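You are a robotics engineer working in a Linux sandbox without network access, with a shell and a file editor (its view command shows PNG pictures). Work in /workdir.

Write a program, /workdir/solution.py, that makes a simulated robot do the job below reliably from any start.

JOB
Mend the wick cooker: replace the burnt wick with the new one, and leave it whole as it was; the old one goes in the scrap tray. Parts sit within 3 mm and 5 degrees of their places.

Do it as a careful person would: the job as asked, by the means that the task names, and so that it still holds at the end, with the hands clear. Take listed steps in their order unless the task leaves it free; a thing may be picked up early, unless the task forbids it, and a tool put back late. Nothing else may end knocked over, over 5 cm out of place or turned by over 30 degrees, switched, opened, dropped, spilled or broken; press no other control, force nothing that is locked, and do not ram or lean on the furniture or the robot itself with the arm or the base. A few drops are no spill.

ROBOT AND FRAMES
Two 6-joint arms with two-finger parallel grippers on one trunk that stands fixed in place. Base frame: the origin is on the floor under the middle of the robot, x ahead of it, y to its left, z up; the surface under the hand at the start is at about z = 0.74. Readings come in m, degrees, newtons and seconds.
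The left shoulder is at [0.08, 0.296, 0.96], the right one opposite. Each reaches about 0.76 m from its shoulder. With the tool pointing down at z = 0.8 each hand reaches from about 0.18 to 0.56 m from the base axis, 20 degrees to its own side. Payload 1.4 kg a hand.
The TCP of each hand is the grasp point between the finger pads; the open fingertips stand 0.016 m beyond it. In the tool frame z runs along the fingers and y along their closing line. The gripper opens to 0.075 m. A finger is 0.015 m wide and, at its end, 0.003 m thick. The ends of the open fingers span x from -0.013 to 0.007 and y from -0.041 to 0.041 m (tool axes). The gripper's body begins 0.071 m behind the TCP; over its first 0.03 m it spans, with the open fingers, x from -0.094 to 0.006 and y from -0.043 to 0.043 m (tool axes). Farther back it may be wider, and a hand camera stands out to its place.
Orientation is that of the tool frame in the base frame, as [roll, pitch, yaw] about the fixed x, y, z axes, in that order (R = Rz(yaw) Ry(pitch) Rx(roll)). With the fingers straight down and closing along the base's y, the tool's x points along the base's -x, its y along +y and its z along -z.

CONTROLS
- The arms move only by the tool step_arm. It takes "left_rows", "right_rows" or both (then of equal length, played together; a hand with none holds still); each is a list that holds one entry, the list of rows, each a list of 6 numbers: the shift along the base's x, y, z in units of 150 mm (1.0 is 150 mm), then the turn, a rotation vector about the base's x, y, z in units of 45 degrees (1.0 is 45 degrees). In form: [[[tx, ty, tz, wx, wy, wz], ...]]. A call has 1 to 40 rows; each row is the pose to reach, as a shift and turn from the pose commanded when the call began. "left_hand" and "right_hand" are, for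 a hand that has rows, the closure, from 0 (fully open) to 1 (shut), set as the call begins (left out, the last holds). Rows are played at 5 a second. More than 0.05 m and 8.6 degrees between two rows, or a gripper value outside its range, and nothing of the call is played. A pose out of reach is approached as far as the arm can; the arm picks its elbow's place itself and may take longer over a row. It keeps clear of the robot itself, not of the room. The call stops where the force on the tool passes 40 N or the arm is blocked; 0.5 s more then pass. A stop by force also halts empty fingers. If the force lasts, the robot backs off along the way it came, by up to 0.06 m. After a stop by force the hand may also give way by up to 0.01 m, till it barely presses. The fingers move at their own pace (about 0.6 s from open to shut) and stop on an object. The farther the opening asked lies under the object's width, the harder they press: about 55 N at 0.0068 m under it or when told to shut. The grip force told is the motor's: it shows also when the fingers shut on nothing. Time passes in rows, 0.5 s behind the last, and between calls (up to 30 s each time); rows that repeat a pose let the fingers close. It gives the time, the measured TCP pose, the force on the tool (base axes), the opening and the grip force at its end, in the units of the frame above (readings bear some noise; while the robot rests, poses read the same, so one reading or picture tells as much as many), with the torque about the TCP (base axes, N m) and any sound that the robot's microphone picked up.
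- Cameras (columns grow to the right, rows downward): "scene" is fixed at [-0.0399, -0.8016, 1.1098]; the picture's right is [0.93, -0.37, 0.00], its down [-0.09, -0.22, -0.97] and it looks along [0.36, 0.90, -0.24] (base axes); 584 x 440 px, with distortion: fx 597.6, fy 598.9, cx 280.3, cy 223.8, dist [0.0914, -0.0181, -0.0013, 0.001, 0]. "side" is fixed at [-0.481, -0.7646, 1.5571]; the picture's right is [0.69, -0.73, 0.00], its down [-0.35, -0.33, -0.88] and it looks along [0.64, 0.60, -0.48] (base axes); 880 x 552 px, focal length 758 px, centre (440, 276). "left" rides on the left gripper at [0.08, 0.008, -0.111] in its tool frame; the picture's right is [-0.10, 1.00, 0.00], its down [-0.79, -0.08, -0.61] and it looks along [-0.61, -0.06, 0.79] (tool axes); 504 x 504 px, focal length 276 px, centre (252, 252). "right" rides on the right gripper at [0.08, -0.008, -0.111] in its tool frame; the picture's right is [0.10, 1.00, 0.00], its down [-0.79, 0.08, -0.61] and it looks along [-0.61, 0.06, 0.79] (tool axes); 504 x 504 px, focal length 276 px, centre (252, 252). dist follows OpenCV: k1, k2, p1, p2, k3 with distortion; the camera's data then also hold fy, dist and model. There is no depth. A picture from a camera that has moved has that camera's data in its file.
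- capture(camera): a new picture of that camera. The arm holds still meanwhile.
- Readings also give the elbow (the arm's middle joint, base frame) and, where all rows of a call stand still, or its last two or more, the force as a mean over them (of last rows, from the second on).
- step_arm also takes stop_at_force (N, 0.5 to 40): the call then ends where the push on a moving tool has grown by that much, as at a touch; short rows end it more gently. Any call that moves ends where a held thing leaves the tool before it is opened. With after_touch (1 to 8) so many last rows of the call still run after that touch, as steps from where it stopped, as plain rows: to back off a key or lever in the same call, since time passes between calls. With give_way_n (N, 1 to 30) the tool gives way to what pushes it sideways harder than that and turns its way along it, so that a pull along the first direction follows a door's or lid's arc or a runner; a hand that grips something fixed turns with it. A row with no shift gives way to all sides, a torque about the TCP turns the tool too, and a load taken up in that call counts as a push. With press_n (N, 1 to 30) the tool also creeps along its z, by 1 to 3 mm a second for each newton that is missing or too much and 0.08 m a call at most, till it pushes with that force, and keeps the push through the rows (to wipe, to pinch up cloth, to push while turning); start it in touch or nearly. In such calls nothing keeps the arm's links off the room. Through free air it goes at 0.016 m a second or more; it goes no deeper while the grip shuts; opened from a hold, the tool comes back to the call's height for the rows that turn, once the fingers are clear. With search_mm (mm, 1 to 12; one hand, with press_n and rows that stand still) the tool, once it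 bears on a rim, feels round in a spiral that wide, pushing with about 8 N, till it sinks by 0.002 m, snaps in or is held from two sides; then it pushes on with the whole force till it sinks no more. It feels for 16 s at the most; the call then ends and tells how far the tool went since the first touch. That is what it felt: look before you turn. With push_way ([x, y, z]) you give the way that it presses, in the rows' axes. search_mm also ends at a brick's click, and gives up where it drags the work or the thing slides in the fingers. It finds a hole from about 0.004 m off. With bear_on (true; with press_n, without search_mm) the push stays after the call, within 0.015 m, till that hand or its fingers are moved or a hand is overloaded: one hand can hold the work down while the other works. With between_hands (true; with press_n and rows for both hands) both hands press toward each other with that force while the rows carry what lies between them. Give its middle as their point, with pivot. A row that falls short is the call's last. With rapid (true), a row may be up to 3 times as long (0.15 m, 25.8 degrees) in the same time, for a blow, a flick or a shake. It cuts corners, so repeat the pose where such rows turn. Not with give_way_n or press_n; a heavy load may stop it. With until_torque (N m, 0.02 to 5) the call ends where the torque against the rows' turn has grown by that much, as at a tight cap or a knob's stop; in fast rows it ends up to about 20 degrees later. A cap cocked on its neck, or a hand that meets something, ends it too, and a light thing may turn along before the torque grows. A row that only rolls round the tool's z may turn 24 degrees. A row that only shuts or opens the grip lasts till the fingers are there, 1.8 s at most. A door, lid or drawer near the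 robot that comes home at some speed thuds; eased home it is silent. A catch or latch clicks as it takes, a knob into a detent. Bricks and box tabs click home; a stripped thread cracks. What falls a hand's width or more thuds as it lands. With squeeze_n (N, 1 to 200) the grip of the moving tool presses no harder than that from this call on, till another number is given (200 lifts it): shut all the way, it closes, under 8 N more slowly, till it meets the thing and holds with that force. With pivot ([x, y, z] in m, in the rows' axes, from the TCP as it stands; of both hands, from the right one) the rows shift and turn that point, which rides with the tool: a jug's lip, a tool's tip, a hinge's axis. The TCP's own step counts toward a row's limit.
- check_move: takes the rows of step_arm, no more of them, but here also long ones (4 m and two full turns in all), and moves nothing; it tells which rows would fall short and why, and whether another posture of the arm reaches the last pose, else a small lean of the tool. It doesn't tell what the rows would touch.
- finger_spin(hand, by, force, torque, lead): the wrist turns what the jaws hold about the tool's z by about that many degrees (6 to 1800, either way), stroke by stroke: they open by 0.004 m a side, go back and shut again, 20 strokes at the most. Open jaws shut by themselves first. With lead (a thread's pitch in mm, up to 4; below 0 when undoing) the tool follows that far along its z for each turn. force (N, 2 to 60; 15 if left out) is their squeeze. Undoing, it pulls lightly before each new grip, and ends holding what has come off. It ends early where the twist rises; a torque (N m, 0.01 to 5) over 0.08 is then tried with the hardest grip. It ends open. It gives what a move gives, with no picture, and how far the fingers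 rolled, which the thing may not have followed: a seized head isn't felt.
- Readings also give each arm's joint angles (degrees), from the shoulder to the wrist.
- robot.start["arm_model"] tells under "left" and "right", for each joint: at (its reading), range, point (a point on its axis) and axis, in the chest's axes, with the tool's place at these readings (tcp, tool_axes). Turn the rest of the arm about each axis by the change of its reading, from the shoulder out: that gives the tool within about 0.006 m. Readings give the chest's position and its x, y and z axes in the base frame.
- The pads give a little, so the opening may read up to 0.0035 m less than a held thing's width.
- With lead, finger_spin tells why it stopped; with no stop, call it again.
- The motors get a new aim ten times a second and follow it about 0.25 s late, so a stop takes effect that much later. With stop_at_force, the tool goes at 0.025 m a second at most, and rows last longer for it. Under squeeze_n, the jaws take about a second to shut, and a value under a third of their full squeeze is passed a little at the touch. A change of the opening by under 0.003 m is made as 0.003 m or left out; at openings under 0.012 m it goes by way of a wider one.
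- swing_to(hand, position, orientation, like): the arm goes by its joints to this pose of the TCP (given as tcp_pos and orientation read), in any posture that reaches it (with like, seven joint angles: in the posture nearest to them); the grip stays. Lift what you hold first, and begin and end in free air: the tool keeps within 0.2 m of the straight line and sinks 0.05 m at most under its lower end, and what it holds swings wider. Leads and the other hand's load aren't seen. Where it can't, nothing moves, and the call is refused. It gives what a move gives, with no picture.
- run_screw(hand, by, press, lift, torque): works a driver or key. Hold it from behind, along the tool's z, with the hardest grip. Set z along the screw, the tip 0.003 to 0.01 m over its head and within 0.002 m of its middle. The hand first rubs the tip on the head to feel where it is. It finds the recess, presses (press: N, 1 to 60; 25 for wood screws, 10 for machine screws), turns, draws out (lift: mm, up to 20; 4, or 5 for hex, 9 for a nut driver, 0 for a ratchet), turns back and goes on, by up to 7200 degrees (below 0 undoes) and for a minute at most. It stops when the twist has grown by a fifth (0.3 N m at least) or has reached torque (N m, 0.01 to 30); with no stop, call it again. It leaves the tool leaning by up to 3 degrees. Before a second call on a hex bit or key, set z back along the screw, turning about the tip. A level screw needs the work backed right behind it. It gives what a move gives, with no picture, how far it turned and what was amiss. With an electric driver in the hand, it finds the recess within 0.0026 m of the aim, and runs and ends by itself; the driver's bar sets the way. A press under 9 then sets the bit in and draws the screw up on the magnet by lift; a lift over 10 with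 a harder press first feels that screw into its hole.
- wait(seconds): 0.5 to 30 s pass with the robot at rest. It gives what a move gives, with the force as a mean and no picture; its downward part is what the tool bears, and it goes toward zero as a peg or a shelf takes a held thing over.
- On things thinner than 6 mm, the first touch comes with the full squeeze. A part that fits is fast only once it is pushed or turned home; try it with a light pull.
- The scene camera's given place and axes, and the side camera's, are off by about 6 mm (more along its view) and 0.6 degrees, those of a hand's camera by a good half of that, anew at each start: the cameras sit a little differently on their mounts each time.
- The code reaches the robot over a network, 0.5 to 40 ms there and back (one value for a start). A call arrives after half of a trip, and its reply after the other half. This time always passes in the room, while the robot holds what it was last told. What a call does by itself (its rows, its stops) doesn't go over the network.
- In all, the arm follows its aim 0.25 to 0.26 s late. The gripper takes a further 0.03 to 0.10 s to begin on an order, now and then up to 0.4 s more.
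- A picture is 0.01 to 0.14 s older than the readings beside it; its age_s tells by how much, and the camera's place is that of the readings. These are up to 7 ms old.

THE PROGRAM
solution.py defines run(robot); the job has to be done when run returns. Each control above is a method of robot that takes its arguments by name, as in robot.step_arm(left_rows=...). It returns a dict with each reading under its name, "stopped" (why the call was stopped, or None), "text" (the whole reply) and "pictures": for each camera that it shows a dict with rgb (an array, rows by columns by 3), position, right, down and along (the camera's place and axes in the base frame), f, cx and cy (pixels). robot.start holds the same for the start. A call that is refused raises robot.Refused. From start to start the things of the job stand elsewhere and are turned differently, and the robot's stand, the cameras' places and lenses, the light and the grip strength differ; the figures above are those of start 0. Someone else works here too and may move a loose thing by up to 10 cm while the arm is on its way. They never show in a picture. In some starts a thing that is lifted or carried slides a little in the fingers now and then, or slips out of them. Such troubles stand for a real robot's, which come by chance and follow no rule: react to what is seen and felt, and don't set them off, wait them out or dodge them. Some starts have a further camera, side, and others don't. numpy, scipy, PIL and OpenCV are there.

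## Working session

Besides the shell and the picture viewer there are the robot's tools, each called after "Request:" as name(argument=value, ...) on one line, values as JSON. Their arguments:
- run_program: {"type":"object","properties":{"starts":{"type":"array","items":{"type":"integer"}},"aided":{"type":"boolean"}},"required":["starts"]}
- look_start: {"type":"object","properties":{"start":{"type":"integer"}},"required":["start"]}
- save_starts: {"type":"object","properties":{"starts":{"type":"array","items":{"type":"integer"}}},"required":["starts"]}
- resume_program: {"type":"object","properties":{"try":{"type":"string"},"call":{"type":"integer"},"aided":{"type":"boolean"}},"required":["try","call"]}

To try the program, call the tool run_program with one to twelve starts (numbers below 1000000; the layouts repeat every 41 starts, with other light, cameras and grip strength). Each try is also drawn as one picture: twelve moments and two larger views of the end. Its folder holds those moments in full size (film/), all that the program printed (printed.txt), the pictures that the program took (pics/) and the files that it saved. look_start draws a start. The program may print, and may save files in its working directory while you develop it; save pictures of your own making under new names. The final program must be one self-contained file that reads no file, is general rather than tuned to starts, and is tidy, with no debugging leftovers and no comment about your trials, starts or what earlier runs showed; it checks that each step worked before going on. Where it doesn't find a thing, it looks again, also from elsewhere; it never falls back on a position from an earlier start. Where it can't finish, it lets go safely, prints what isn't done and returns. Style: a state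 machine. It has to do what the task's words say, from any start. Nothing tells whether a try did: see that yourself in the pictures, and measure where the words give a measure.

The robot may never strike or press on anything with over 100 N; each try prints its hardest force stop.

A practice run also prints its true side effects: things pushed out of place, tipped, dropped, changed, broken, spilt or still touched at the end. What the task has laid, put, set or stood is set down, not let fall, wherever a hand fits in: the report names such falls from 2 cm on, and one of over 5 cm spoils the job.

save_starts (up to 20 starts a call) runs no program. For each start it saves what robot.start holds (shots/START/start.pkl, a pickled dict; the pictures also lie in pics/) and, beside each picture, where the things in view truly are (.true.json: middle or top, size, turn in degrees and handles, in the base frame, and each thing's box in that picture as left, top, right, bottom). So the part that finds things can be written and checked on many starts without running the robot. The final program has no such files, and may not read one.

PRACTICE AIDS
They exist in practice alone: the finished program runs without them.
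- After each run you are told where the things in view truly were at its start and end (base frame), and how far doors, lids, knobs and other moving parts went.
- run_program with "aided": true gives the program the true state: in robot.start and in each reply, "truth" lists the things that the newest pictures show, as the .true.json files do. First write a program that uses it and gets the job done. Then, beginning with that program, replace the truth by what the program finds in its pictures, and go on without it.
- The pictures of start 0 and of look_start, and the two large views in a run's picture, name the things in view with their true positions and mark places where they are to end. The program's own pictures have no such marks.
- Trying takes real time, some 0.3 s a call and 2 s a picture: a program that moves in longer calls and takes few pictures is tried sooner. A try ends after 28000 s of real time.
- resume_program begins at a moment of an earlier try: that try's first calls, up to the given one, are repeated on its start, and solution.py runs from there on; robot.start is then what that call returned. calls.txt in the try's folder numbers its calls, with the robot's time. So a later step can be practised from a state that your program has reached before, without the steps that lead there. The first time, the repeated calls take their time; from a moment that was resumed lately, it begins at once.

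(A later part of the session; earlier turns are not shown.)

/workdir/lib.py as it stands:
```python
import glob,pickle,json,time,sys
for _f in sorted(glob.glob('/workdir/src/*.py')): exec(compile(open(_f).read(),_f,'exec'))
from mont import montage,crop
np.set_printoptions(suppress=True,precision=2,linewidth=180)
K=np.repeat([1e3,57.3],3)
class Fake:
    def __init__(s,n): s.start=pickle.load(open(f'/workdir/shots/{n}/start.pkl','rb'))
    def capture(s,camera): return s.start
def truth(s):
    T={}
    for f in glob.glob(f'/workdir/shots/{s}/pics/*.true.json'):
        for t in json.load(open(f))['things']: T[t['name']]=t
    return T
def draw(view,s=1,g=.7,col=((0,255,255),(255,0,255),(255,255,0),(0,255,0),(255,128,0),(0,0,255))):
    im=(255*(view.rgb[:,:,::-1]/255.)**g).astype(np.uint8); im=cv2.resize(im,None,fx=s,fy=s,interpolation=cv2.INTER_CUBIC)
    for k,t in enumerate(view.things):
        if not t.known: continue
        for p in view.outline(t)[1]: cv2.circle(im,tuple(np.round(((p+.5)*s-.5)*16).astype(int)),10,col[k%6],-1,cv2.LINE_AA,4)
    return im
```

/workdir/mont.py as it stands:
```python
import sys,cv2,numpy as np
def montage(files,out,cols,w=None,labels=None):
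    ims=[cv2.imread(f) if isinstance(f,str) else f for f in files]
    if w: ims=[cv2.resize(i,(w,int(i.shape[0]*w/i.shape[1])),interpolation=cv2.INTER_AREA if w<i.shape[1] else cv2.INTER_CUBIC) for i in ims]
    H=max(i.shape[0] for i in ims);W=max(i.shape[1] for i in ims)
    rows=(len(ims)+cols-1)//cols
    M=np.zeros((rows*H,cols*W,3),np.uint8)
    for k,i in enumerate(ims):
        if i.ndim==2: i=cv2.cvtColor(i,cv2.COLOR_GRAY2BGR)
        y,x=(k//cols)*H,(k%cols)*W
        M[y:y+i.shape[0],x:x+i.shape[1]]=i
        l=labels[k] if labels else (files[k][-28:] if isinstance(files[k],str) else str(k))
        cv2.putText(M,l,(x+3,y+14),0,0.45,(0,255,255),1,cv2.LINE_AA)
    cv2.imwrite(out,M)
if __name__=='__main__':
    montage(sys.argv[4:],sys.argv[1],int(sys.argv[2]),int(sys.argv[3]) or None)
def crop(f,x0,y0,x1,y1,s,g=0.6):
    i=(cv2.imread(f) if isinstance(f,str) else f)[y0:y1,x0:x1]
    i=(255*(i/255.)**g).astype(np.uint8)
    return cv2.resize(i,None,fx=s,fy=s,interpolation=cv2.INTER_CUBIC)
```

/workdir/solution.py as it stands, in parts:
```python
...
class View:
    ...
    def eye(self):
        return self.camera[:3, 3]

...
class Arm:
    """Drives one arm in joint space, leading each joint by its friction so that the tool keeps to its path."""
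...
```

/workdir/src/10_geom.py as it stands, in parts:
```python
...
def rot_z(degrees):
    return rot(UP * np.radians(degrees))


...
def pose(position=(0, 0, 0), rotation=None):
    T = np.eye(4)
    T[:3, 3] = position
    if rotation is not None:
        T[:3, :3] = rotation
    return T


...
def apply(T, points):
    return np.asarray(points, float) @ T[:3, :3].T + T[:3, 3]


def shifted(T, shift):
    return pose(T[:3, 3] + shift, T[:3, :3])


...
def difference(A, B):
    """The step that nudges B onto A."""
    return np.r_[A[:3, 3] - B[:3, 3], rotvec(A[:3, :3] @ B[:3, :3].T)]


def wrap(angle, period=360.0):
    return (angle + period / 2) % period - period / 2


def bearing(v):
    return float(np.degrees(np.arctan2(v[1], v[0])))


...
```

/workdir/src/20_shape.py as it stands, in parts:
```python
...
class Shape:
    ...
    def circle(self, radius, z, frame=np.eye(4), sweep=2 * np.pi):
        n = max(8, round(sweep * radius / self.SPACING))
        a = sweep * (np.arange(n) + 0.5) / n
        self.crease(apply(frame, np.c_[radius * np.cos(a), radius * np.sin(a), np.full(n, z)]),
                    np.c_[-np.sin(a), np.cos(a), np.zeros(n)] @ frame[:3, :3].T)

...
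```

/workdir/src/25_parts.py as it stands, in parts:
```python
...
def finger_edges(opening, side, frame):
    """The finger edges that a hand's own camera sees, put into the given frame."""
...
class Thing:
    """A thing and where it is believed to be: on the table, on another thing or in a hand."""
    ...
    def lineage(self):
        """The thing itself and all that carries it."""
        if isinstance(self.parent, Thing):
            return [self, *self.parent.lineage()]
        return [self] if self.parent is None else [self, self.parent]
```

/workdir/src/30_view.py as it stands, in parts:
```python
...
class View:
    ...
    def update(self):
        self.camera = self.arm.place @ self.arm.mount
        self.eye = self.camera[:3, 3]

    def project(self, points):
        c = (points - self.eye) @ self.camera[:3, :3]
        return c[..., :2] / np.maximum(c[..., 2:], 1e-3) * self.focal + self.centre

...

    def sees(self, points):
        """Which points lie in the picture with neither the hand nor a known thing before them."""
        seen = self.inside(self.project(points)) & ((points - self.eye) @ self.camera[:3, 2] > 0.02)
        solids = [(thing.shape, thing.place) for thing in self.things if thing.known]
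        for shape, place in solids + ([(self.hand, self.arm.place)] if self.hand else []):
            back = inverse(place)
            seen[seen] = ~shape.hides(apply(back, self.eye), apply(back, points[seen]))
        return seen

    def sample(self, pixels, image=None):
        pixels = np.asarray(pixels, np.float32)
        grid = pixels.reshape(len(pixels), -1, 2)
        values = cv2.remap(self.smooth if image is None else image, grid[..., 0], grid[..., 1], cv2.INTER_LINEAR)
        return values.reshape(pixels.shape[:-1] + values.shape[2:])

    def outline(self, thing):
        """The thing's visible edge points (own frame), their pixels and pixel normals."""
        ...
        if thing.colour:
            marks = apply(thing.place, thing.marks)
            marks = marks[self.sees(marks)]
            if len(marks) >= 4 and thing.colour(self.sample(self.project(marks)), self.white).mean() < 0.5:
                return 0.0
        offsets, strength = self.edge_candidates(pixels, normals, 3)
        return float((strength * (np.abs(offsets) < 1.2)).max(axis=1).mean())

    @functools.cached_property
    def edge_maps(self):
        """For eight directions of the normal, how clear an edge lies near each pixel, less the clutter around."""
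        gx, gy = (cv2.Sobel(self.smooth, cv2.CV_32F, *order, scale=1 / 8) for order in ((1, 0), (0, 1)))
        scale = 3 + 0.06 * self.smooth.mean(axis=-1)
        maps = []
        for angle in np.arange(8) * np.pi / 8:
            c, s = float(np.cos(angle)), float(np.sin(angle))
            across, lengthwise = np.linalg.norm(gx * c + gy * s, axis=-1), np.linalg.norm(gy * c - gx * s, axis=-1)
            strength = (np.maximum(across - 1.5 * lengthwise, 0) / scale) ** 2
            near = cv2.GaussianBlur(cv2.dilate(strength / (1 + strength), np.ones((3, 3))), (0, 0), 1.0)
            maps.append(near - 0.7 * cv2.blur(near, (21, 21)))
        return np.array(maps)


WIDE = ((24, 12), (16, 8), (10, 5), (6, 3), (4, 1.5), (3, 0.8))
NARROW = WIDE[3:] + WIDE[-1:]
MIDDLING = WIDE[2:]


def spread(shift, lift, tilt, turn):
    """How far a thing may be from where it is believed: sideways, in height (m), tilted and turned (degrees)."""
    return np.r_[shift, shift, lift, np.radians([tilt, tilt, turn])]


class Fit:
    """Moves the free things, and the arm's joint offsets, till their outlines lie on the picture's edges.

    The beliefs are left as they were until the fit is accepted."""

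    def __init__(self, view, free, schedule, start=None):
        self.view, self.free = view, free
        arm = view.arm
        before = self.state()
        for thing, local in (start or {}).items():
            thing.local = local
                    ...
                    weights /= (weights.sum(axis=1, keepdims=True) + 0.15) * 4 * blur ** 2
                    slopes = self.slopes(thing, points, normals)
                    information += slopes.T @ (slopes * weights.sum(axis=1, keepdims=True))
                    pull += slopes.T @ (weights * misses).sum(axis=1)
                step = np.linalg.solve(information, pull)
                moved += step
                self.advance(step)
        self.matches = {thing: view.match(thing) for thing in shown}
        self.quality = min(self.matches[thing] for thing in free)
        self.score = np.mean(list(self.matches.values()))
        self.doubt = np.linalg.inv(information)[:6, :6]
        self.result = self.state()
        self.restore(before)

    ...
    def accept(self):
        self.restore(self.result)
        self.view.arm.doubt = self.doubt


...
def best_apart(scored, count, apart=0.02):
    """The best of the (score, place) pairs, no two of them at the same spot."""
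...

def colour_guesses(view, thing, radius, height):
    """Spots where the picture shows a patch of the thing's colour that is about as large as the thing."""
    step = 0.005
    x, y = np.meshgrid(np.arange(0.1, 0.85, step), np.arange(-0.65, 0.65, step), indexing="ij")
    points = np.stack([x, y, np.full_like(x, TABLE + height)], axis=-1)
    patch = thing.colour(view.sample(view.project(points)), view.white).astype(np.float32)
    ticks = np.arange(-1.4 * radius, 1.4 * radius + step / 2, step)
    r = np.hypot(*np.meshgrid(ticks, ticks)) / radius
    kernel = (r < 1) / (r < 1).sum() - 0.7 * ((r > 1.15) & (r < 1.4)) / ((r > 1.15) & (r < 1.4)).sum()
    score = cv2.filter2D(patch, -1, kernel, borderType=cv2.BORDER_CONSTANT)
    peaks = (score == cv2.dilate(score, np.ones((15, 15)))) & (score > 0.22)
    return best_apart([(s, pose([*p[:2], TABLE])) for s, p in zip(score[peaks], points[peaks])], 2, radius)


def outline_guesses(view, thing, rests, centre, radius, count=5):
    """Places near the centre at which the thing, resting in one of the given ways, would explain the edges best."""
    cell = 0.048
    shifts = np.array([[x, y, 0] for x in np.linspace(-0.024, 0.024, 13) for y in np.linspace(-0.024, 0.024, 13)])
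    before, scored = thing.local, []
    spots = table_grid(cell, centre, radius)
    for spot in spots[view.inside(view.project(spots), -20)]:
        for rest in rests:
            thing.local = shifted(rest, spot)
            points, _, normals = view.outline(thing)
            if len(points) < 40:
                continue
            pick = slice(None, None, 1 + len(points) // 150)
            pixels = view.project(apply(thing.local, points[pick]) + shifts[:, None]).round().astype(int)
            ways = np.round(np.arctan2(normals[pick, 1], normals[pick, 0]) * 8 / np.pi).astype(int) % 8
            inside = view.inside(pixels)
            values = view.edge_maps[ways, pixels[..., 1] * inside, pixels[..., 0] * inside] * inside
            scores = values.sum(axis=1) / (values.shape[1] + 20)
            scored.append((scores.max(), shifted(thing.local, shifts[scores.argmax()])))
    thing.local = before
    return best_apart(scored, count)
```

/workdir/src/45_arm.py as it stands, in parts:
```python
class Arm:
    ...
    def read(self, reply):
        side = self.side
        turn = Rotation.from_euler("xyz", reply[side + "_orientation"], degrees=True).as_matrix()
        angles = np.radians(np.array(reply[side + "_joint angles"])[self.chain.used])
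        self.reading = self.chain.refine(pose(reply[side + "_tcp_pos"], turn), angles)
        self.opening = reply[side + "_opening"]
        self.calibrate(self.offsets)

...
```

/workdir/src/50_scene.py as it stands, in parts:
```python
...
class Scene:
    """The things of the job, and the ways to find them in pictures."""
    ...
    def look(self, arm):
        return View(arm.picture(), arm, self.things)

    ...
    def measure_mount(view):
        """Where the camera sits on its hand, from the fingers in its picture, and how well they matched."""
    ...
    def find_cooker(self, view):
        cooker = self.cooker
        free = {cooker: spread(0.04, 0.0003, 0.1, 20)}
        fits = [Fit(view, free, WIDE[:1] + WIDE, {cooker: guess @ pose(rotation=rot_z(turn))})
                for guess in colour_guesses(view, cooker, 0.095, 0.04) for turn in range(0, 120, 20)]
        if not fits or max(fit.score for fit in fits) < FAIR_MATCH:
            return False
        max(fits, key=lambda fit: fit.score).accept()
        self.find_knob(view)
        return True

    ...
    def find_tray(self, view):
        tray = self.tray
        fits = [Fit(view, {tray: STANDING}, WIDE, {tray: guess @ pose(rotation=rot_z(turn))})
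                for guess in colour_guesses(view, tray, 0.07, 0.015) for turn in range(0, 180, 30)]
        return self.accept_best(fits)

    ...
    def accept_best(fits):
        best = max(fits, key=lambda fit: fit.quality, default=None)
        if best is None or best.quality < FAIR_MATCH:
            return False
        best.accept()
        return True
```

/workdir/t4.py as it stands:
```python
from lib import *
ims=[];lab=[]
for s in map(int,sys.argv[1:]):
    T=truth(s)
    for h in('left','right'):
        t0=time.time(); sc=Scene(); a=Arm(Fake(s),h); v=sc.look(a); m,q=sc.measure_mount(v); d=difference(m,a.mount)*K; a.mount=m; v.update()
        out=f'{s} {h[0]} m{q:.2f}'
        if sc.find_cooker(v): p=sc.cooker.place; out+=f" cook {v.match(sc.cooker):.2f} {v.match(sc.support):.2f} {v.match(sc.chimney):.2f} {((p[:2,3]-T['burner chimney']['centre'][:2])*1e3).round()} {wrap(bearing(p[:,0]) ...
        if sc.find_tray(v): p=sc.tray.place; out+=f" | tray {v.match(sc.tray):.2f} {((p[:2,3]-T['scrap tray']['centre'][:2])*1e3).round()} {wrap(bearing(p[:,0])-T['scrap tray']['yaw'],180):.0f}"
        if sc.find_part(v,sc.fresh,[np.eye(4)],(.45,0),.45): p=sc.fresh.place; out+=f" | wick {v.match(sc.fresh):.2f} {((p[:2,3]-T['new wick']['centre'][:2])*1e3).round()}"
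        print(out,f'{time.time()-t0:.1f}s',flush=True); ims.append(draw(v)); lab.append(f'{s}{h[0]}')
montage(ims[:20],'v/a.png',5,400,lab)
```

View /workdir/v/a.png

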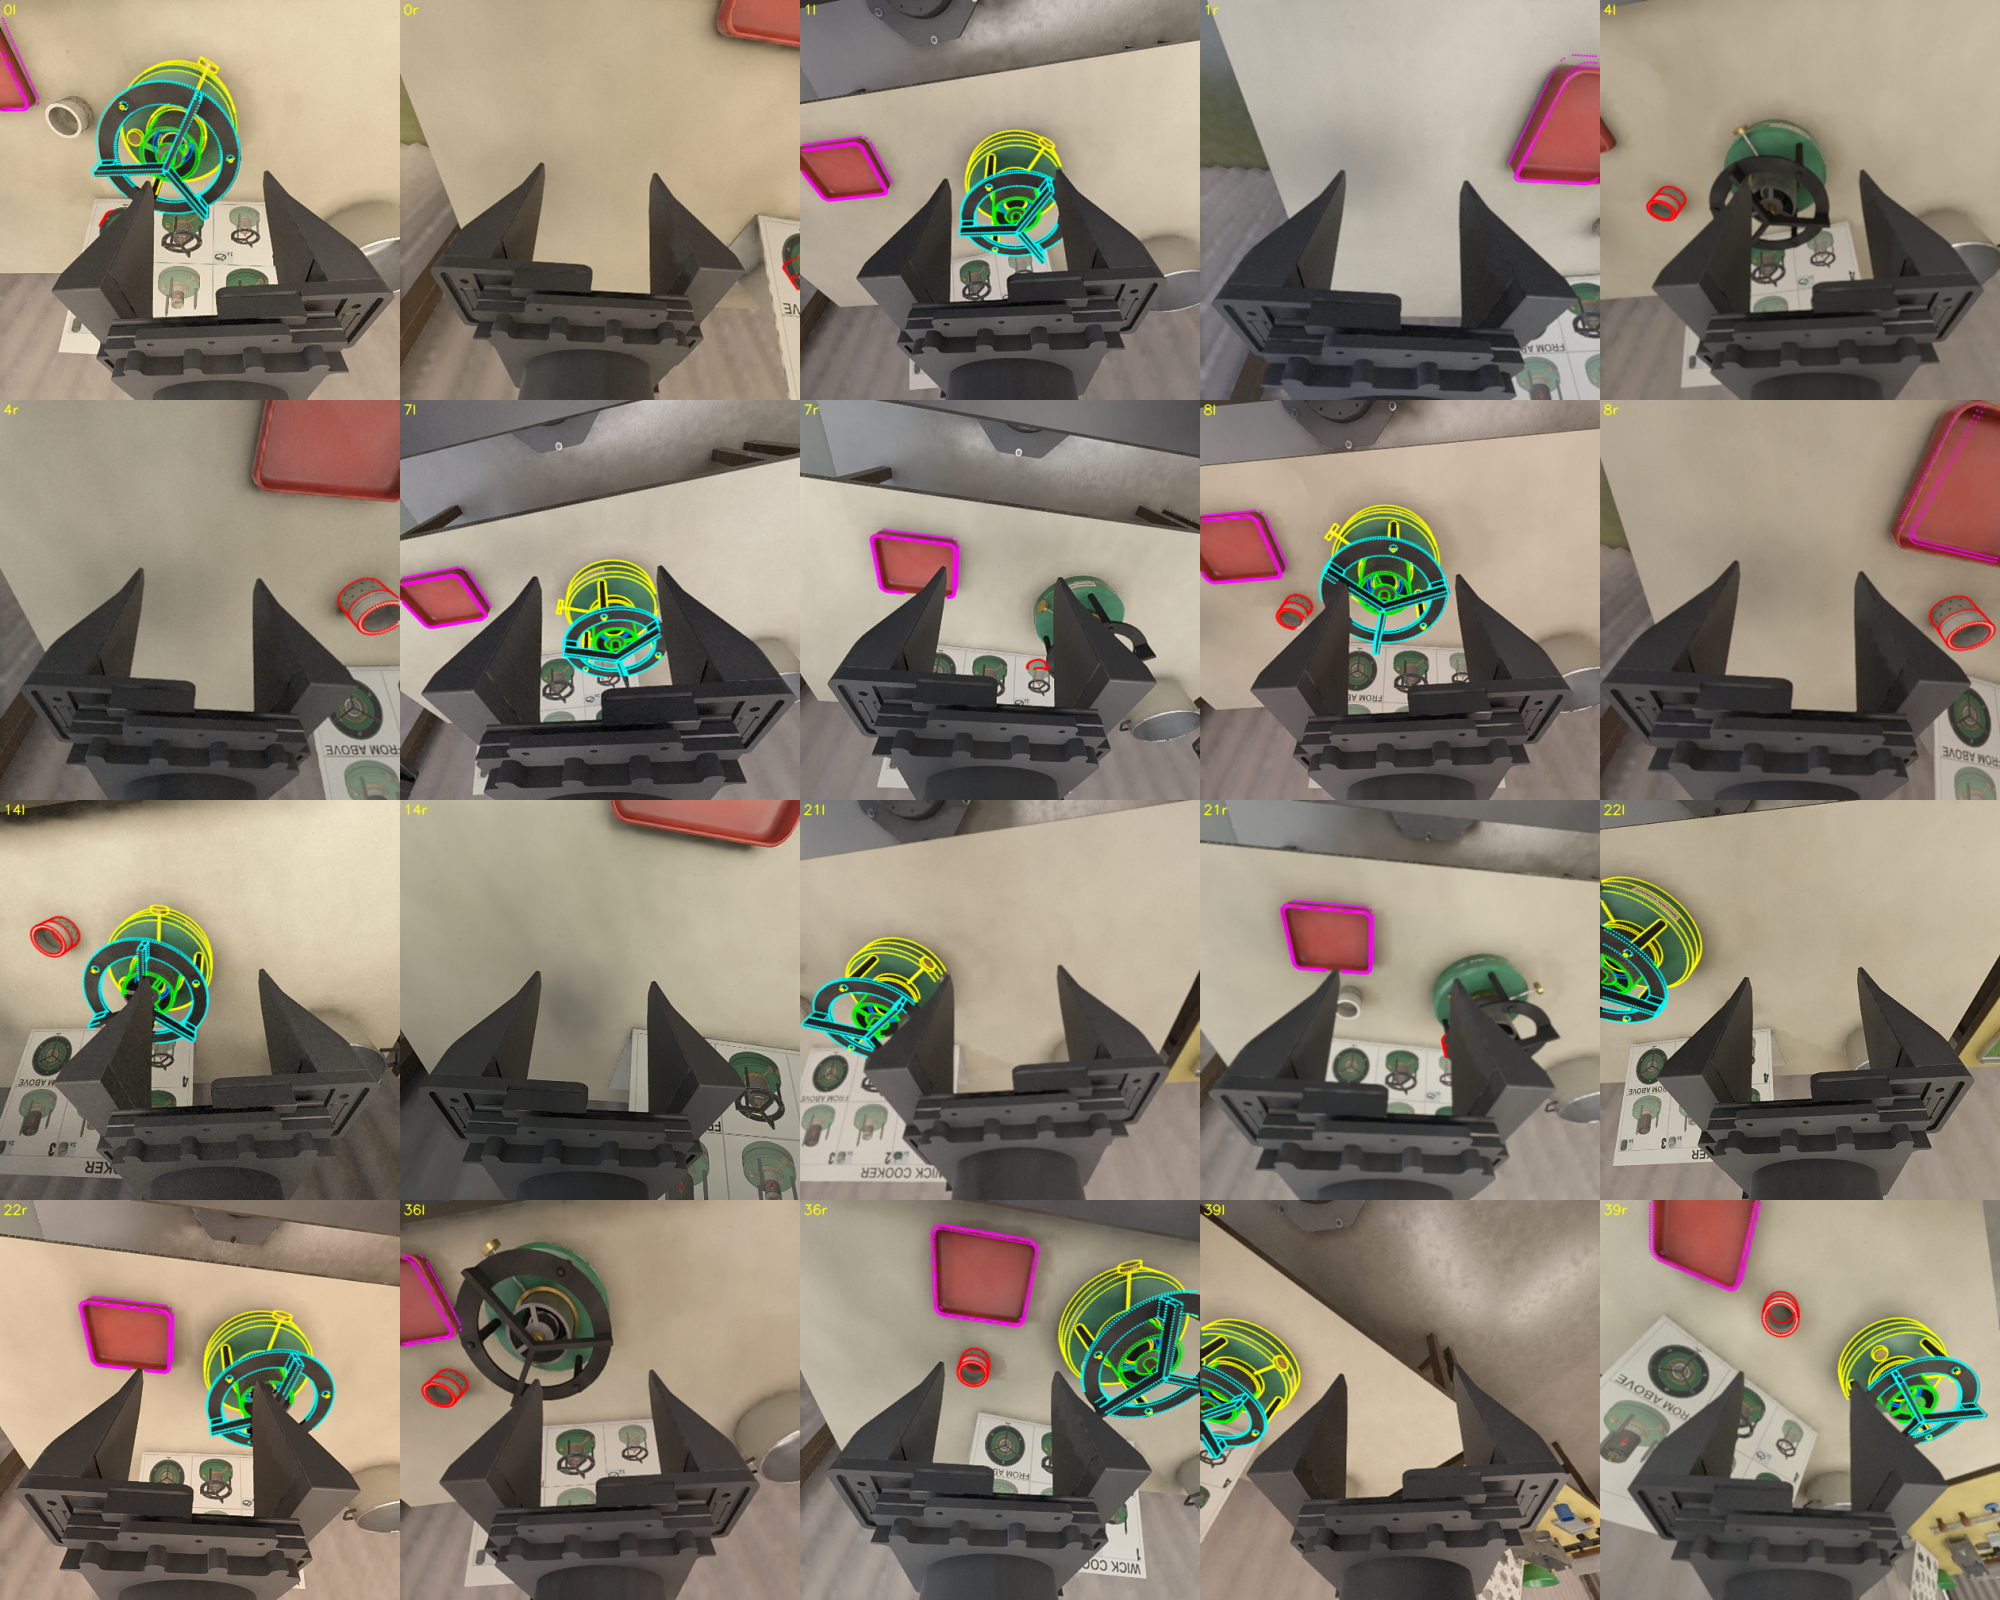

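```bash
cd /workdir; python3 - <<'E'
s=open('src/30_view.py').read()
s=s.replace('''    @functools.cached_property
    def edge_maps''','''    @functools.cached_property
    def bare(self):
        """1 where the picture shows bare table: wide smooth stretches in the colour of its bright upper half."""
        log = np.log(cv2.GaussianBlur(self.rgb, (0, 0), 1.3) + 8)
        light = log.mean(axis=-1)
        tint = log - light[..., None]
        slope = np.hypot(*(np.linalg.norm(cv2.Sobel(log, cv2.CV_32F, *order, scale=1 / 8), axis=-1)
                           for order in ((1, 0), (0, 1))))
        low, high = np.percentile(light[:self.height // 2], (70, 95))
        typical = (light >= low) & (light <= high) & (np.arange(self.height) < self.height // 2)[:, None]
        alike = np.linalg.norm(tint - np.median(tint[typical], axis=0), axis=-1) < 0.1
        alike &= (light > low - 0.55) & (slope < max(0.018, 3 * np.median(slope[typical])))
        alike = cv2.morphologyEx(alike.astype(np.uint8), cv2.MORPH_OPEN, np.ones((5, 5)))
        count, labels = cv2.connectedComponents(alike, connectivity=4)
        votes = np.bincount(labels[typical & (labels > 0)], minlength=count)
        wide = (votes > 0.12 * votes.sum())[labels]
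        return cv2.morphologyEx(wide.astype(np.float32), cv2.MORPH_CLOSE, np.ones((7, 7)))

    def shown(self, thing):
        """The share of the thing that is in the picture and not behind the hand."""
        things, self.things = self.things, []
        share = self.sees(apply(thing.place, thing.shape.cloud)).mean()
        self.things = things
        return share

    def stands_free(self, thing):
        """The share of bare table in a narrow band around the thing."""
        pixels = self.project(apply(thing.place, thing.shape.cloud))
        covered = np.zeros(self.rgb.shape[:2], np.uint8)
        cv2.fillConvexPoly(covered, cv2.convexHull(pixels.round().astype(np.int32)), 1)
        band = cv2.dilate(covered, np.ones((25, 25))) > cv2.dilate(covered, np.ones((13, 13)))
        return float(self.bare[band].mean()) if band.any() else 0.0

    @functools.cached_property
    def edge_maps''')
a=s.index('def colour_guesses'); b=s.index('def outline_guesses')
s=s[:a]+'''def colour_guesses(view, thing, radius, height):
    """Spots where a drum of this size would cover much of the thing's colour and no bare table."""
    step = 0.005
    x, y = np.meshgrid(np.arange(0.1, 0.85, step), np.arange(-0.65, 0.65, step), indexing="ij")
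    ticks = np.arange(-radius, radius + step / 2, step)
    disc = np.hypot(*np.meshgrid(ticks, ticks)) <= radius
    evidence = thing.colour(view.smooth, view.white) - view.bare
    layers = [view.sample(view.project(np.stack([x, y, np.full_like(x, TABLE + z)], axis=-1)), evidence)
              for z in (0.005, height / 2, height)]
    score = cv2.filter2D(np.mean(layers, axis=0), -1, disc / disc.sum(), borderType=cv2.BORDER_CONSTANT)
    peaks = (score == cv2.dilate(score, np.ones((15, 15)))) & (score > 0.15)
    return best_apart([(s, pose([*spot, TABLE])) for s, *spot in zip(score[peaks], x[peaks], y[peaks])], 2, radius)


'''+s[b:]
s=s.replace('''            points, _, normals = view.outline(thing)
            if len(points) < 40:
                continue
''','''            if view.shown(thing) < 0.5:
                continue
            points, _, normals = view.outline(thing)
            if len(points) < 40:
                continue
''')
s=s.replace('''            scored.append((scores.max(), shifted(thing.local, shifts[scores.argmax()])))
    thing.local = before
    return best_apart(scored, count)''','''            thing.local = shifted(thing.local, shifts[scores.argmax()])
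            if scores.max() > 0.1 and view.stands_free(thing) > 0.25:
                scored.append((scores.max(), thing.local))
    thing.local = before
    return best_apart(scored, count)''')
s=s.replace('''        self.quality = min(''','''        self.shown = min(view.shown(thing) for thing in free if len(thing.shape.cloud)) if len(thing.shape.cloud) else 1
        self.quality = min(''') if 0 else s
s=s.replace('''        self.quality = min(self.matches[thing] for thing in free)
''','''        self.quality = min(self.matches[thing] for thing in free)
        self.shown = min(view.shown(thing) for thing in free)
''')
s=s.replace('''        share = self.sees(apply(thing.place, thing.shape.cloud)).mean()''','''        share = self.sees(apply(thing.place, thing.shape.points[::4])).mean()''')
open('src/30_view.py','w').write(s)
s=open('src/50_scene.py').read()
s=s.replace("colour_guesses(view, cooker, 0.095, 0.04)","colour_guesses(view, cooker, 0.095, 0.05)").replace("colour_guesses(view, tray, 0.07, 0.015)","colour_guesses(view, tray, 0.068, 0.028)")
s=s.replace("best = max(fits, key=lambda fit: fit.quality, default=None)","best = max((fit for fit in fits if fit.shown > 0.7), key=lambda fit: fit.quality, default=None)")
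open('src/50_scene.py','w').write(s)
s=open('t4.py').read()
s=s.replace("ims.append(draw(v))","im=draw(v); im[...,0][v.bare>.5]=255; ims.append(im)")
open('t4.py','w').write(s)
E
python3 t4.py 0 1 4 7 8 14 21 22 36 39
```

```text
0 l m0.72 cook 0.74 0.70 0.76 [-4. -7.] -2 | wick 0.85 [-9. -6.] 2.5s
0 r m0.75 0.4s
1 l m0.70 cook 0.68 0.65 0.69 [-2.  1.] 3 | tray 0.62 [10.  2.] 2 2.5s
1 r m0.77 0.5s
4 l m0.57 cook 0.59 0.58 0.60 [-6.  0.] 1 | wick 0.63 [0. 1.] 2.1s
4 r m0.73 | wick 0.71 [-14.   5.] 0.5s
7 l m0.80 cook 0.68 0.64 0.72 [-3. 18.] 4 | tray 0.67 [24. 13.] 4 | wick 0.49 [-101.  316.] 3.3s
7 r m0.77 | tray 0.69 [-20.  -3.] -2 2.5s
8 l m0.66 cook 0.66 0.69 0.67 [-10.  -5.] -1 | tray 0.56 [-14.  -2.] -1 | wick 0.76 [-14.  -5.] 3.4s
8 r m0.72 | wick 0.68 [14. -6.] 0.5s
14 l m0.64 cook 0.71 0.70 0.66 [-12.  -3.] 1 | wick 0.81 [-11.  -4.] 2.1s
14 r m0.75 0.5s
21 l m0.66 cook 0.63 0.54 0.63 [-0. -4.] 1 1.9s
21 r m0.57 | tray 0.60 [-20.   3.] 2 | wick 0.63 [-20.   8.] 2.8s
22 l m0.83 cook 0.67 0.67 0.69 [ 2. -0.] -2 1.9s
22 r m0.78 cook 0.72 0.70 0.70 [-2. -1.] 1 | tray 0.65 [ 3. -1.] 1 | wick 0.53 [-199.    6.] 2.4s
36 l m0.71 2.2s
36 r m0.74 cook 0.68 0.63 0.76 [ 4. -3.] -1 | tray 0.62 [-1. -1.] -1 | wick 0.80 [-1. -4.] 2.6s
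39 l m0.67 cook 0.71 0.64 0.68 [-11.  -3.] -3 2.1s
39 r m0.50 cook 0.63 0.56 0.71 [14. -0.] -4 | wick 0.70 [-1.  5.] 2.2s
```

View /workdir/v/a.png

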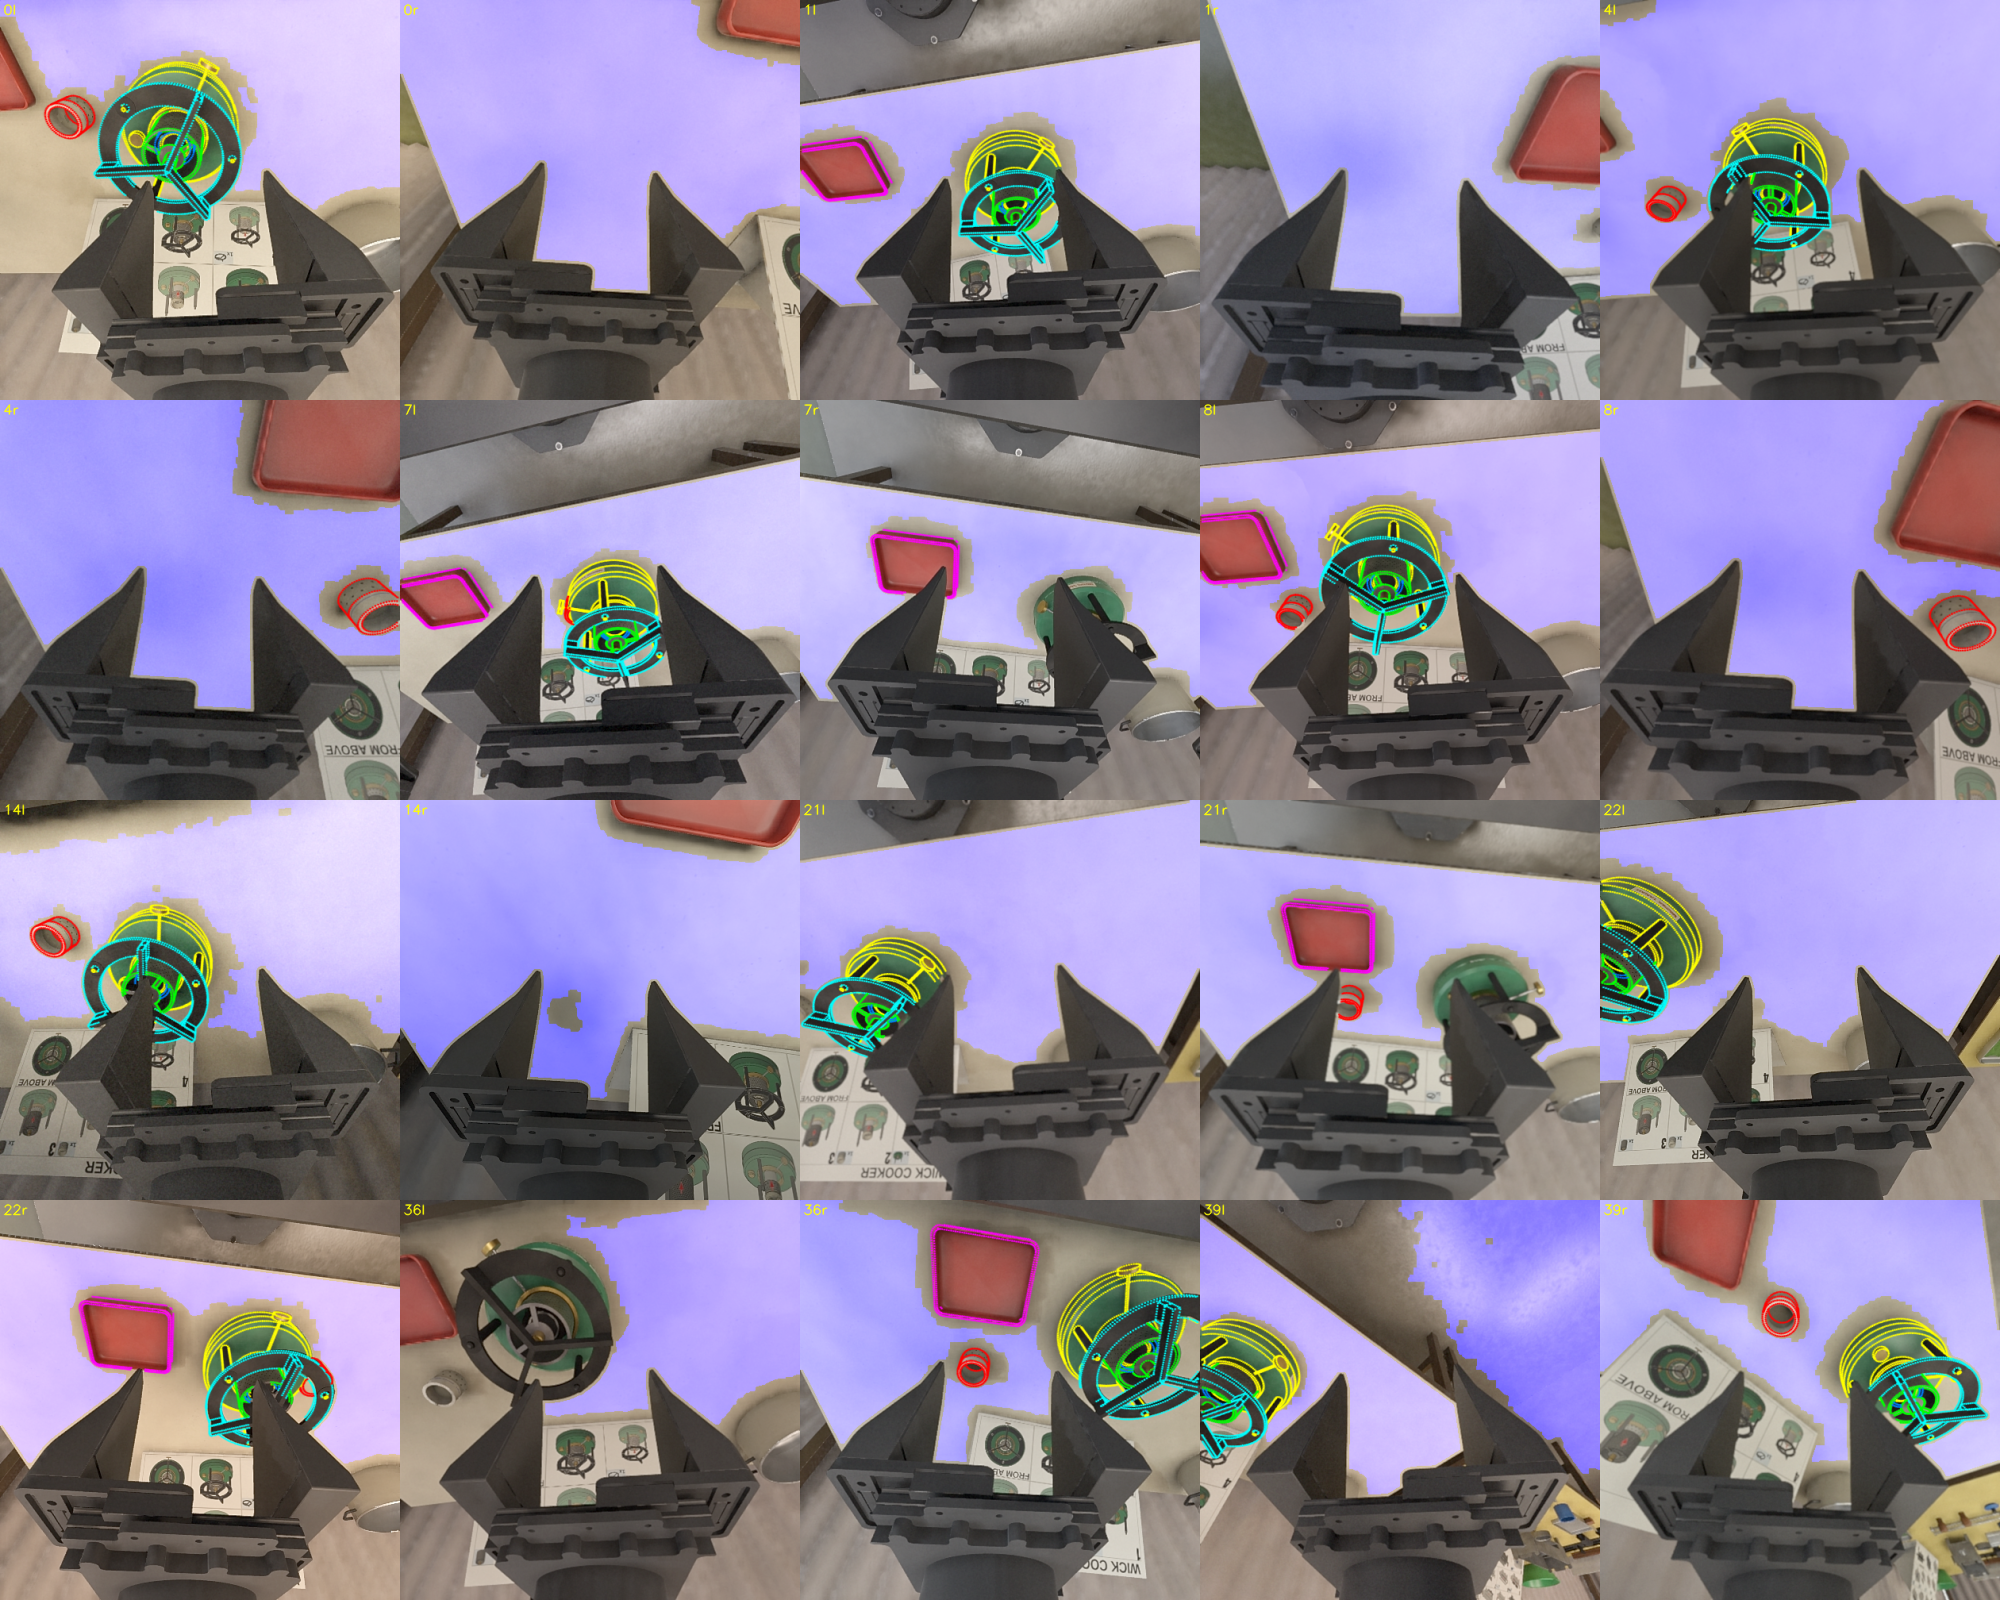

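```bash
cd /workdir; python3 - <<'E'
s=open('src/30_view.py').read()
a=s.index('    @functools.cached_property\n    def bare'); b=s.index('    @functools.cached_property\n    def edge_maps')
s=s[:a]+'''    def shown(self, thing):
        """The share of the thing that is in the picture and behind nothing else."""
        return self.sees(apply(thing.place, thing.shape.points[::4]), ignore=thing).mean()

    @functools.cached_property
    def patches(self):
        """Labels for the smooth stretches that have the colour of the picture's bright upper half: the table."""
        log = np.log(cv2.GaussianBlur(self.rgb, (0, 0), 1.3) + 8)
        light = log.mean(axis=-1)
        tint = log - light[..., None]
        slope = np.hypot(*(np.linalg.norm(cv2.Sobel(log, cv2.CV_32F, *order, scale=1 / 8), axis=-1)
                           for order in ((1, 0), (0, 1))))
        low, high = np.percentile(light[:self.height // 2], (70, 95))
        typical = (light >= low) & (light <= high) & (np.arange(self.height) < self.height // 2)[:, None]
        alike = np.linalg.norm(tint - np.median(tint[typical], axis=0), axis=-1) < 0.1
        alike &= (light > low - 0.55) & (slope < max(0.026, 3 * np.median(slope[typical])))
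        alike = cv2.morphologyEx(alike.astype(np.uint8), cv2.MORPH_OPEN, np.ones((5, 5)))
        _, labels, stats, _ = cv2.connectedComponentsWithStats(alike, connectivity=4)
        return labels * (stats[:, cv2.CC_STAT_AREA] > 600)[labels]

'''+s[b:]
s=s.replace('''    def sees(self, points):
        """Which points lie in the picture with neither the hand nor a known thing before them."""''','''    def sees(self, points, ignore=None):
        """Which points lie in the picture with neither the hand nor a known thing before them."""''')
s=s.replace("for thing in self.things if thing.known]\n        for shape","for thing in self.things if thing.known and ignore not in thing.lineage()]\n        for shape")
s=s.replace("view.white) - view.bare","view.white).astype(np.float32) - (view.patches > 0)")
s=s.replace('''            thing.local = shifted(thing.local, shifts[scores.argmax()])
            if scores.max() > 0.1 and view.stands_free(thing) > 0.25:
                scored.append((scores.max(), thing.local))
''','''            scored.append((scores.max(), shifted(thing.local, shifts[scores.argmax()])))
''')
open('src/30_view.py','w').write(s)
s=open('t4.py').read()
s=s.replace("v.bare>.5","v.patches>0").replace("        if sc.find_cooker(v)","        out+=' g'+str([((g[:2,3]-T['burner chimney']['centre'][:2])*1e3).round() for g in colour_guesses(v,sc.cooker,.095,.05)]).replace('array','')\n        if sc.find_cooker(v)")
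open('t4.py','w').write(s)
E
(python3 t4.py $(seq 0 20) > /tmp/a.txt & python3 t4.py $(seq 21 40) > /tmp/b.txt; wait); cat /tmp/a.txt /tmp/b.txt | sed 's/[][(),]//g; s/\. / /g; s/  */ /g'
```

```text
0 l m0.72 g 2 17 cook 0.74 0.70 0.76 -4 -7 -2 | wick 0.85 -8 -6 2.6s
0 r m0.75 g 0.4s
1 l m0.70 g-1 14 cook 0.68 0.65 0.69 -2 1 3 | tray 0.62 10 2 2 2.4s
1 r m0.77 g 0.5s
2 l m0.82 g-8 52 1.3s
2 r m0.79 g 0.5s
3 l m0.84 g-18 5 cook 0.71 0.65 0.66 5 -2 0 1.7s
3 r m0.78 g | tray 0.57 -20 -12 4 0.6s
4 l m0.57 g4 7 cook 0.59 0.58 0.60 -6 0 1 | wick 0.63 0 1 2.0s
4 r m0.73 g | wick 0.71 -14 5 0.5s
5 l m0.67 g22 43 cook 0.69 0.63 0.61 -1 17 8 | tray 0.75 55 15 9 | wick 0.86 30 9 2.4s
5 r m0.78 g207 -67 | tray 0.63 -41 12 2 1.0s
6 l m0.73 g 7 19 1.4s
6 r m0.82 g 0.5s
7 l m0.80 g-8 3 252 -177 cook 0.68 0.64 0.72 -3 18 4 | tray 0.67 23 12 4 3.1s
7 r m0.77 g 7 -2 247 -217 | tray 0.69 -20 -3 -2 2.3s
8 l m0.66 g 11 -10 cook 0.66 0.69 0.67 -10 -5 -1 | tray 0.56 -14 -2 -1 | wick 0.76 -14 -5 2.5s
8 r m0.72 g | wick 0.68 16 -6 0.5s
9 l m0.76 g-22 18 cook 0.66 0.66 0.56 -19 -10 -1 | wick 0.57 -32 -21 1.6s
9 r m0.75 g | tray 0.46 -3 -12 -5 0.6s
10 l m0.80 g-16 26 cook 0.69 0.69 0.66 6 0 1 1.8s
10 r m0.74 g | tray 0.53 -29 -14 2 | wick 0.47 -34 -7 0.6s
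11 l m0.66 g-3 7 cook 0.68 0.68 0.71 -6 -7 -2 | wick 0.80 -14 -10 2.2s
11 r m0.77 g 0.5s
12 l m0.64 g2 9 cook 0.67 0.63 0.64 2 1 3 | wick 0.80 19 4 2.3s
12 r m0.69 g | wick 0.83 3 3 0.5s
13 l m0.59 g -5 -15 | tray 0.47 -18 -37 2 2.1s
13 r m0.84 g 0.5s
14 l m0.64 g16 4 cook 0.71 0.70 0.66 -12 -3 1 | wick 0.81 -11 -4 2.0s
14 r m0.75 g 0.5s
15 l m0.73 g | wick 0.83 28 6 0.4s
15 r m0.69 g 0.5s
16 l m0.59 g-6 8 cook 0.59 0.62 0.65 6 8 2 | tray 0.51 18 4 3 2.5s
16 r m0.77 g 0.5s
17 l m0.81 g-1 43 cook 0.78 0.67 0.65 -2 8 2 1.8s
17 r m0.73 g 0.5s
18 l m0.81 g-17 19 cook 0.72 0.66 0.65 -6 -4 -1 1.7s
18 r m0.79 g | tray 0.66 -32 -9 4 0.6s
19 l m0.66 g-12 12 cook 0.64 0.63 0.64 9 -1 1 | tray 0.58 15 -1 1 2.4s
19 r m0.75 g 0.4s
20 l m0.55 g4 6 cook 0.64 0.61 0.56 -2 4 3 | tray 0.45 16 6 3 2.5s
20 r m0.70 g 0.4s
21 l m0.66 g-2 18 cook 0.62 0.54 0.64 1 -2 1 2.1s
21 r m0.57 g-22 -7 253 -172 | tray 0.60 -20 3 2 | wick 0.63 -20 8 2.7s
22 l m0.83 g-25 20 cook 0.67 0.67 0.69 2 -0 -2 1.9s
22 r m0.78 g-10 10 cook 0.72 0.70 0.70 -2 -1 1 | tray 0.66 3 -0 1 2.4s
23 l m0.82 g-31 11 cook 0.71 0.52 0.64 -7 -10 -1 1.9s
23 r m0.77 g | tray 0.52 -12 -7 1 0.6s
24 l m0.76 g-14 -8 cook 0.63 0.64 0.65 3 -10 -2 | tray 0.59 -11 -4 -2 2.4s
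24 r m0.68 g 0.5s
25 l m0.61 g -5 -10 | tray 0.49 9 -34 5 1.9s
25 r m0.63 g0 0 | tray 0.67 -21 1 -2 | wick 0.75 -25 -8 1.8s
26 l m0.71 g13 12 cook 0.64 0.68 0.55 12 10 3 1.6s
26 r m0.76 g 0.5s
27 l m0.69 g-19 7 | wick 0.73 -24 7 1.9s
27 r m0.72 g 6 27 306 -88 cook 0.72 0.67 0.69 -14 3 -1 | tray 0.64 -14 4 1 | wick 0.74 -15 6 2.8s
28 l m0.73 g-9 3 cook 0.78 0.73 0.72 7 -1 -2 | wick 0.83 -7 -7 2.5s
28 r m0.77 g | wick 0.81 8 4 0.5s
29 l m0.66 g 9 -3 1.8s
29 r m0.75 g | tray 0.47 -4 -4 -2 0.6s
30 l m0.79 g-10 2 cook 0.65 0.60 0.63 22 5 1 1.7s
30 r m0.81 g | tray 0.57 8 -2 -4 0.6s
31 l m0.77 g-16 -7 cook 0.68 0.67 0.68 7 -3 -2 2.4s
31 r m0.76 g 0.6s
32 l m0.59 g-5 -9 | wick 0.74 -0 -14 2.0s
32 r m0.76 g 0.4s
33 l m0.68 g-18 -4 cook 0.72 0.69 0.70 -1 -6 -3 | wick 0.76 -15 -12 2.1s
33 r m0.78 g 0.5s
34 l m0.10 g -5 -31 | wick 0.71 -26 -38 1.8s
34 r m0.20 g-40 -41 | tray 0.64 -11 -7 1 2.0s
35 l m0.74 g-2 9 cook 0.70 0.64 0.65 -0 -13 -2 | wick 0.79 -9 -12 2.6s
35 r m0.80 g | wick 0.76 16 -2 0.5s
36 l m0.71 g 12 -23 cook 0.70 0.71 0.71 -9 3 3 | wick 0.72 2 8 2.4s
36 r m0.74 g 2 -3 cook 0.68 0.63 0.76 4 -3 -1 | tray 0.60 -1 -2 -2 | wick 0.80 -1 -7 2.5s
37 l m0.58 g-9 7 1.9s
37 r m0.75 g-24 17 331 -93 cook 0.63 0.58 0.64 -9 8 2 | tray 0.55 -0 4 1 | wick 0.70 -3 10 2.9s
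38 l m0.63 g16 -3 cook 0.67 0.67 0.69 -2 3 3 | wick 0.77 8 11 2.5s
38 r m0.74 g 0.4s
39 l m0.67 g-14 15 cook 0.71 0.64 0.68 -11 -3 -3 2.0s
39 r m0.50 g -4 -35 cook 0.63 0.56 0.71 14 -0 -4 | wick 0.70 -1 5 2.5s
40 l m0.59 g14 -8 334 -43 cook 0.65 0.60 0.61 -11 -4 -1 | tray 0.56 -12 -2 -0 3.2s
40 r m0.70 g 9 12 cook 0.72 0.61 0.60 -9 -1 -2 | tray 0.63 -16 2 -1 | wick 0.75 -18 -2 2.4s
```

```bash
cd /workdir; cat > t5.py <<'E'
from lib import *
ims=[];lab=[]
for s,h in((34,'left'),(34,'right'),(13,'left'),(25,'left'),(27,'left'),(29,'left'),(32,'left'),(37,'left')):
    T=truth(s); sc=Scene(); a=Arm(Fake(s),h); v=sc.look(a); m,q=sc.measure_mount(v); print(s,h,q,difference(m,a.mount)*K,a.opening,v.focal,v.centre); a.mount=m; v.update()
    g=colour_guesses(v,sc.cooker,.095,.05)[0]
    fits=[Fit(v,{sc.cooker:spread(.04,.0003,.1,20)},WIDE[:1]+WIDE,{sc.cooker:g@pose(rotation=rot_z(t))}) for t in range(0,120,20)]
    for f in sorted(fits,key=lambda f:-f.score)[:2]: print('   ',np.array(list(f.matches.values())),np.degrees(f.result[0]),wrap(bearing(f.result[1][0][:,0])-T['wick cooker']['yaw'],120))
    max(fits,key=lambda f:f.score).accept()
    fg=Thing('f',finger_edges(a.opening,h,np.eye(4))); fg.parent,fg.local=a,np.eye(4); im=draw(v); v.things=[fg]; v.hand=None
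    for p in v.outline(fg)[1]: cv2.circle(im,tuple(p.round().astype(int)),0,(0,0,255),-1)
    ims.append(im); lab.append(f'{s}{h}')
montage(ims,'v/a.png',4,504,lab)
E
python3 t5.py
```

```text
34 left 0.10318522900342941 [ 0.82 -2.06  0.98  0.19 -0.14 -0.06] 0.075 275.8 [251.5 251.5]
    [0.47 0.54 0.56 0.  ] [ 0.01 -1.75 -1.62  5.94  1.87  0.18] -4.877685548173872
    [0.47 0.53 0.56 0.  ] [ 0.1  -1.75 -1.62  5.94  1.87 -0.21] -5.366585115607535
34 right 0.20432400703430176 [ 2.89  0.35 -2.08 -0.04 -0.06 -0.17] 0.075 275.8 [251.5 251.5]
    [0.49 0.55 0.57 0.  ] [ 0.02 -1.54 -1.1  -1.9  -0.81 -0.16] 1.9295962659769827
    [0.5  0.55 0.58 0.  ] [ 0.06 -1.54 -1.11 -1.9  -0.83 -0.34] 2.1677317871112223
13 left 0.5946645140647888 [ 3.88  1.8   4.13  0.07 -0.01  0.  ] 0.075 275.8 [251.5 251.5]
    [0.51 0.54 0.47 0.04] [ 0.1  -0.24 -0.17  0.54  3.05 -0.18] -0.5814040348754759
    [0.51 0.54 0.47 0.04] [ 0.15 -0.23 -0.17  0.52  3.04 -0.38] -0.8350713083469827
25 left 0.6120362877845764 [ 2.6   3.01  3.48  0.26  0.17 -0.43] 0.0749 275.8 [251.5 251.5]
    [0.53 0.58 0.56 0.  ] [ 0.06 -0.32 -0.26  0.69  2.68 -0.04] 0.7604604873412768
    [0.53 0.58 0.56 0.  ] [ 0.11 -0.32 -0.26  0.67  2.68 -0.23] 0.5164917496251746
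27 left 0.6853695511817932 [-0.31 -0.53 -3.52 -0.12 -0.09 -0.1 ] 0.075 275.8 [251.5 251.5]
    [0.56 0.62 0.61 0.  ] [ 0.04 -0.44 -0.32 -2.89 -0.98 -0.18] -2.710481950263329
    [0.55 0.62 0.61 0.  ] [-0.01 -0.44 -0.32 -2.89 -0.96  0.01] -2.4728147046154447
29 left 0.6575180292129517 [ 1.44  2.49  2.9  -0.13 -0.38  0.25] 0.075 275.8 [251.5 251.5]
    [0.61 0.57 0.61 0.  ] [ 0.01  0.02 -0.    2.47  0.89  0.07] 1.8650146956684637
    [0.54 0.58 0.62 0.  ] [ 0.05  0.01 -0.    2.48  0.9  -0.12] 1.6109308383145162
32 left 0.5917460322380066 [-0.38  4.88 -1.49 -0.1   0.13 -0.05] 0.075 275.8 [251.5 251.5]
    [0.5  0.55 0.6  0.09] [ 0.06 -0.24 -0.22  1.17  1.95 -0.11] -0.6113666145048455
    [0.5  0.55 0.6  0.09] [ 0.01 -0.24 -0.22  1.17  1.95  0.08] -0.37333883197723594
37 left 0.5803595781326294 [ 2.87  1.27 -1.06  0.24  0.02  0.13] 0.0751 275.8 [251.5 251.5]
    [0.55 0.67 0.59 0.  ] [ 0.04 -0.31 -0.22 -1.09  0.44 -0.14] 1.4609909881218641
    [0.55 0.67 0.59 0.  ] [-0.01 -0.31 -0.22 -1.08  0.46  0.05] 1.7067215634776858
```

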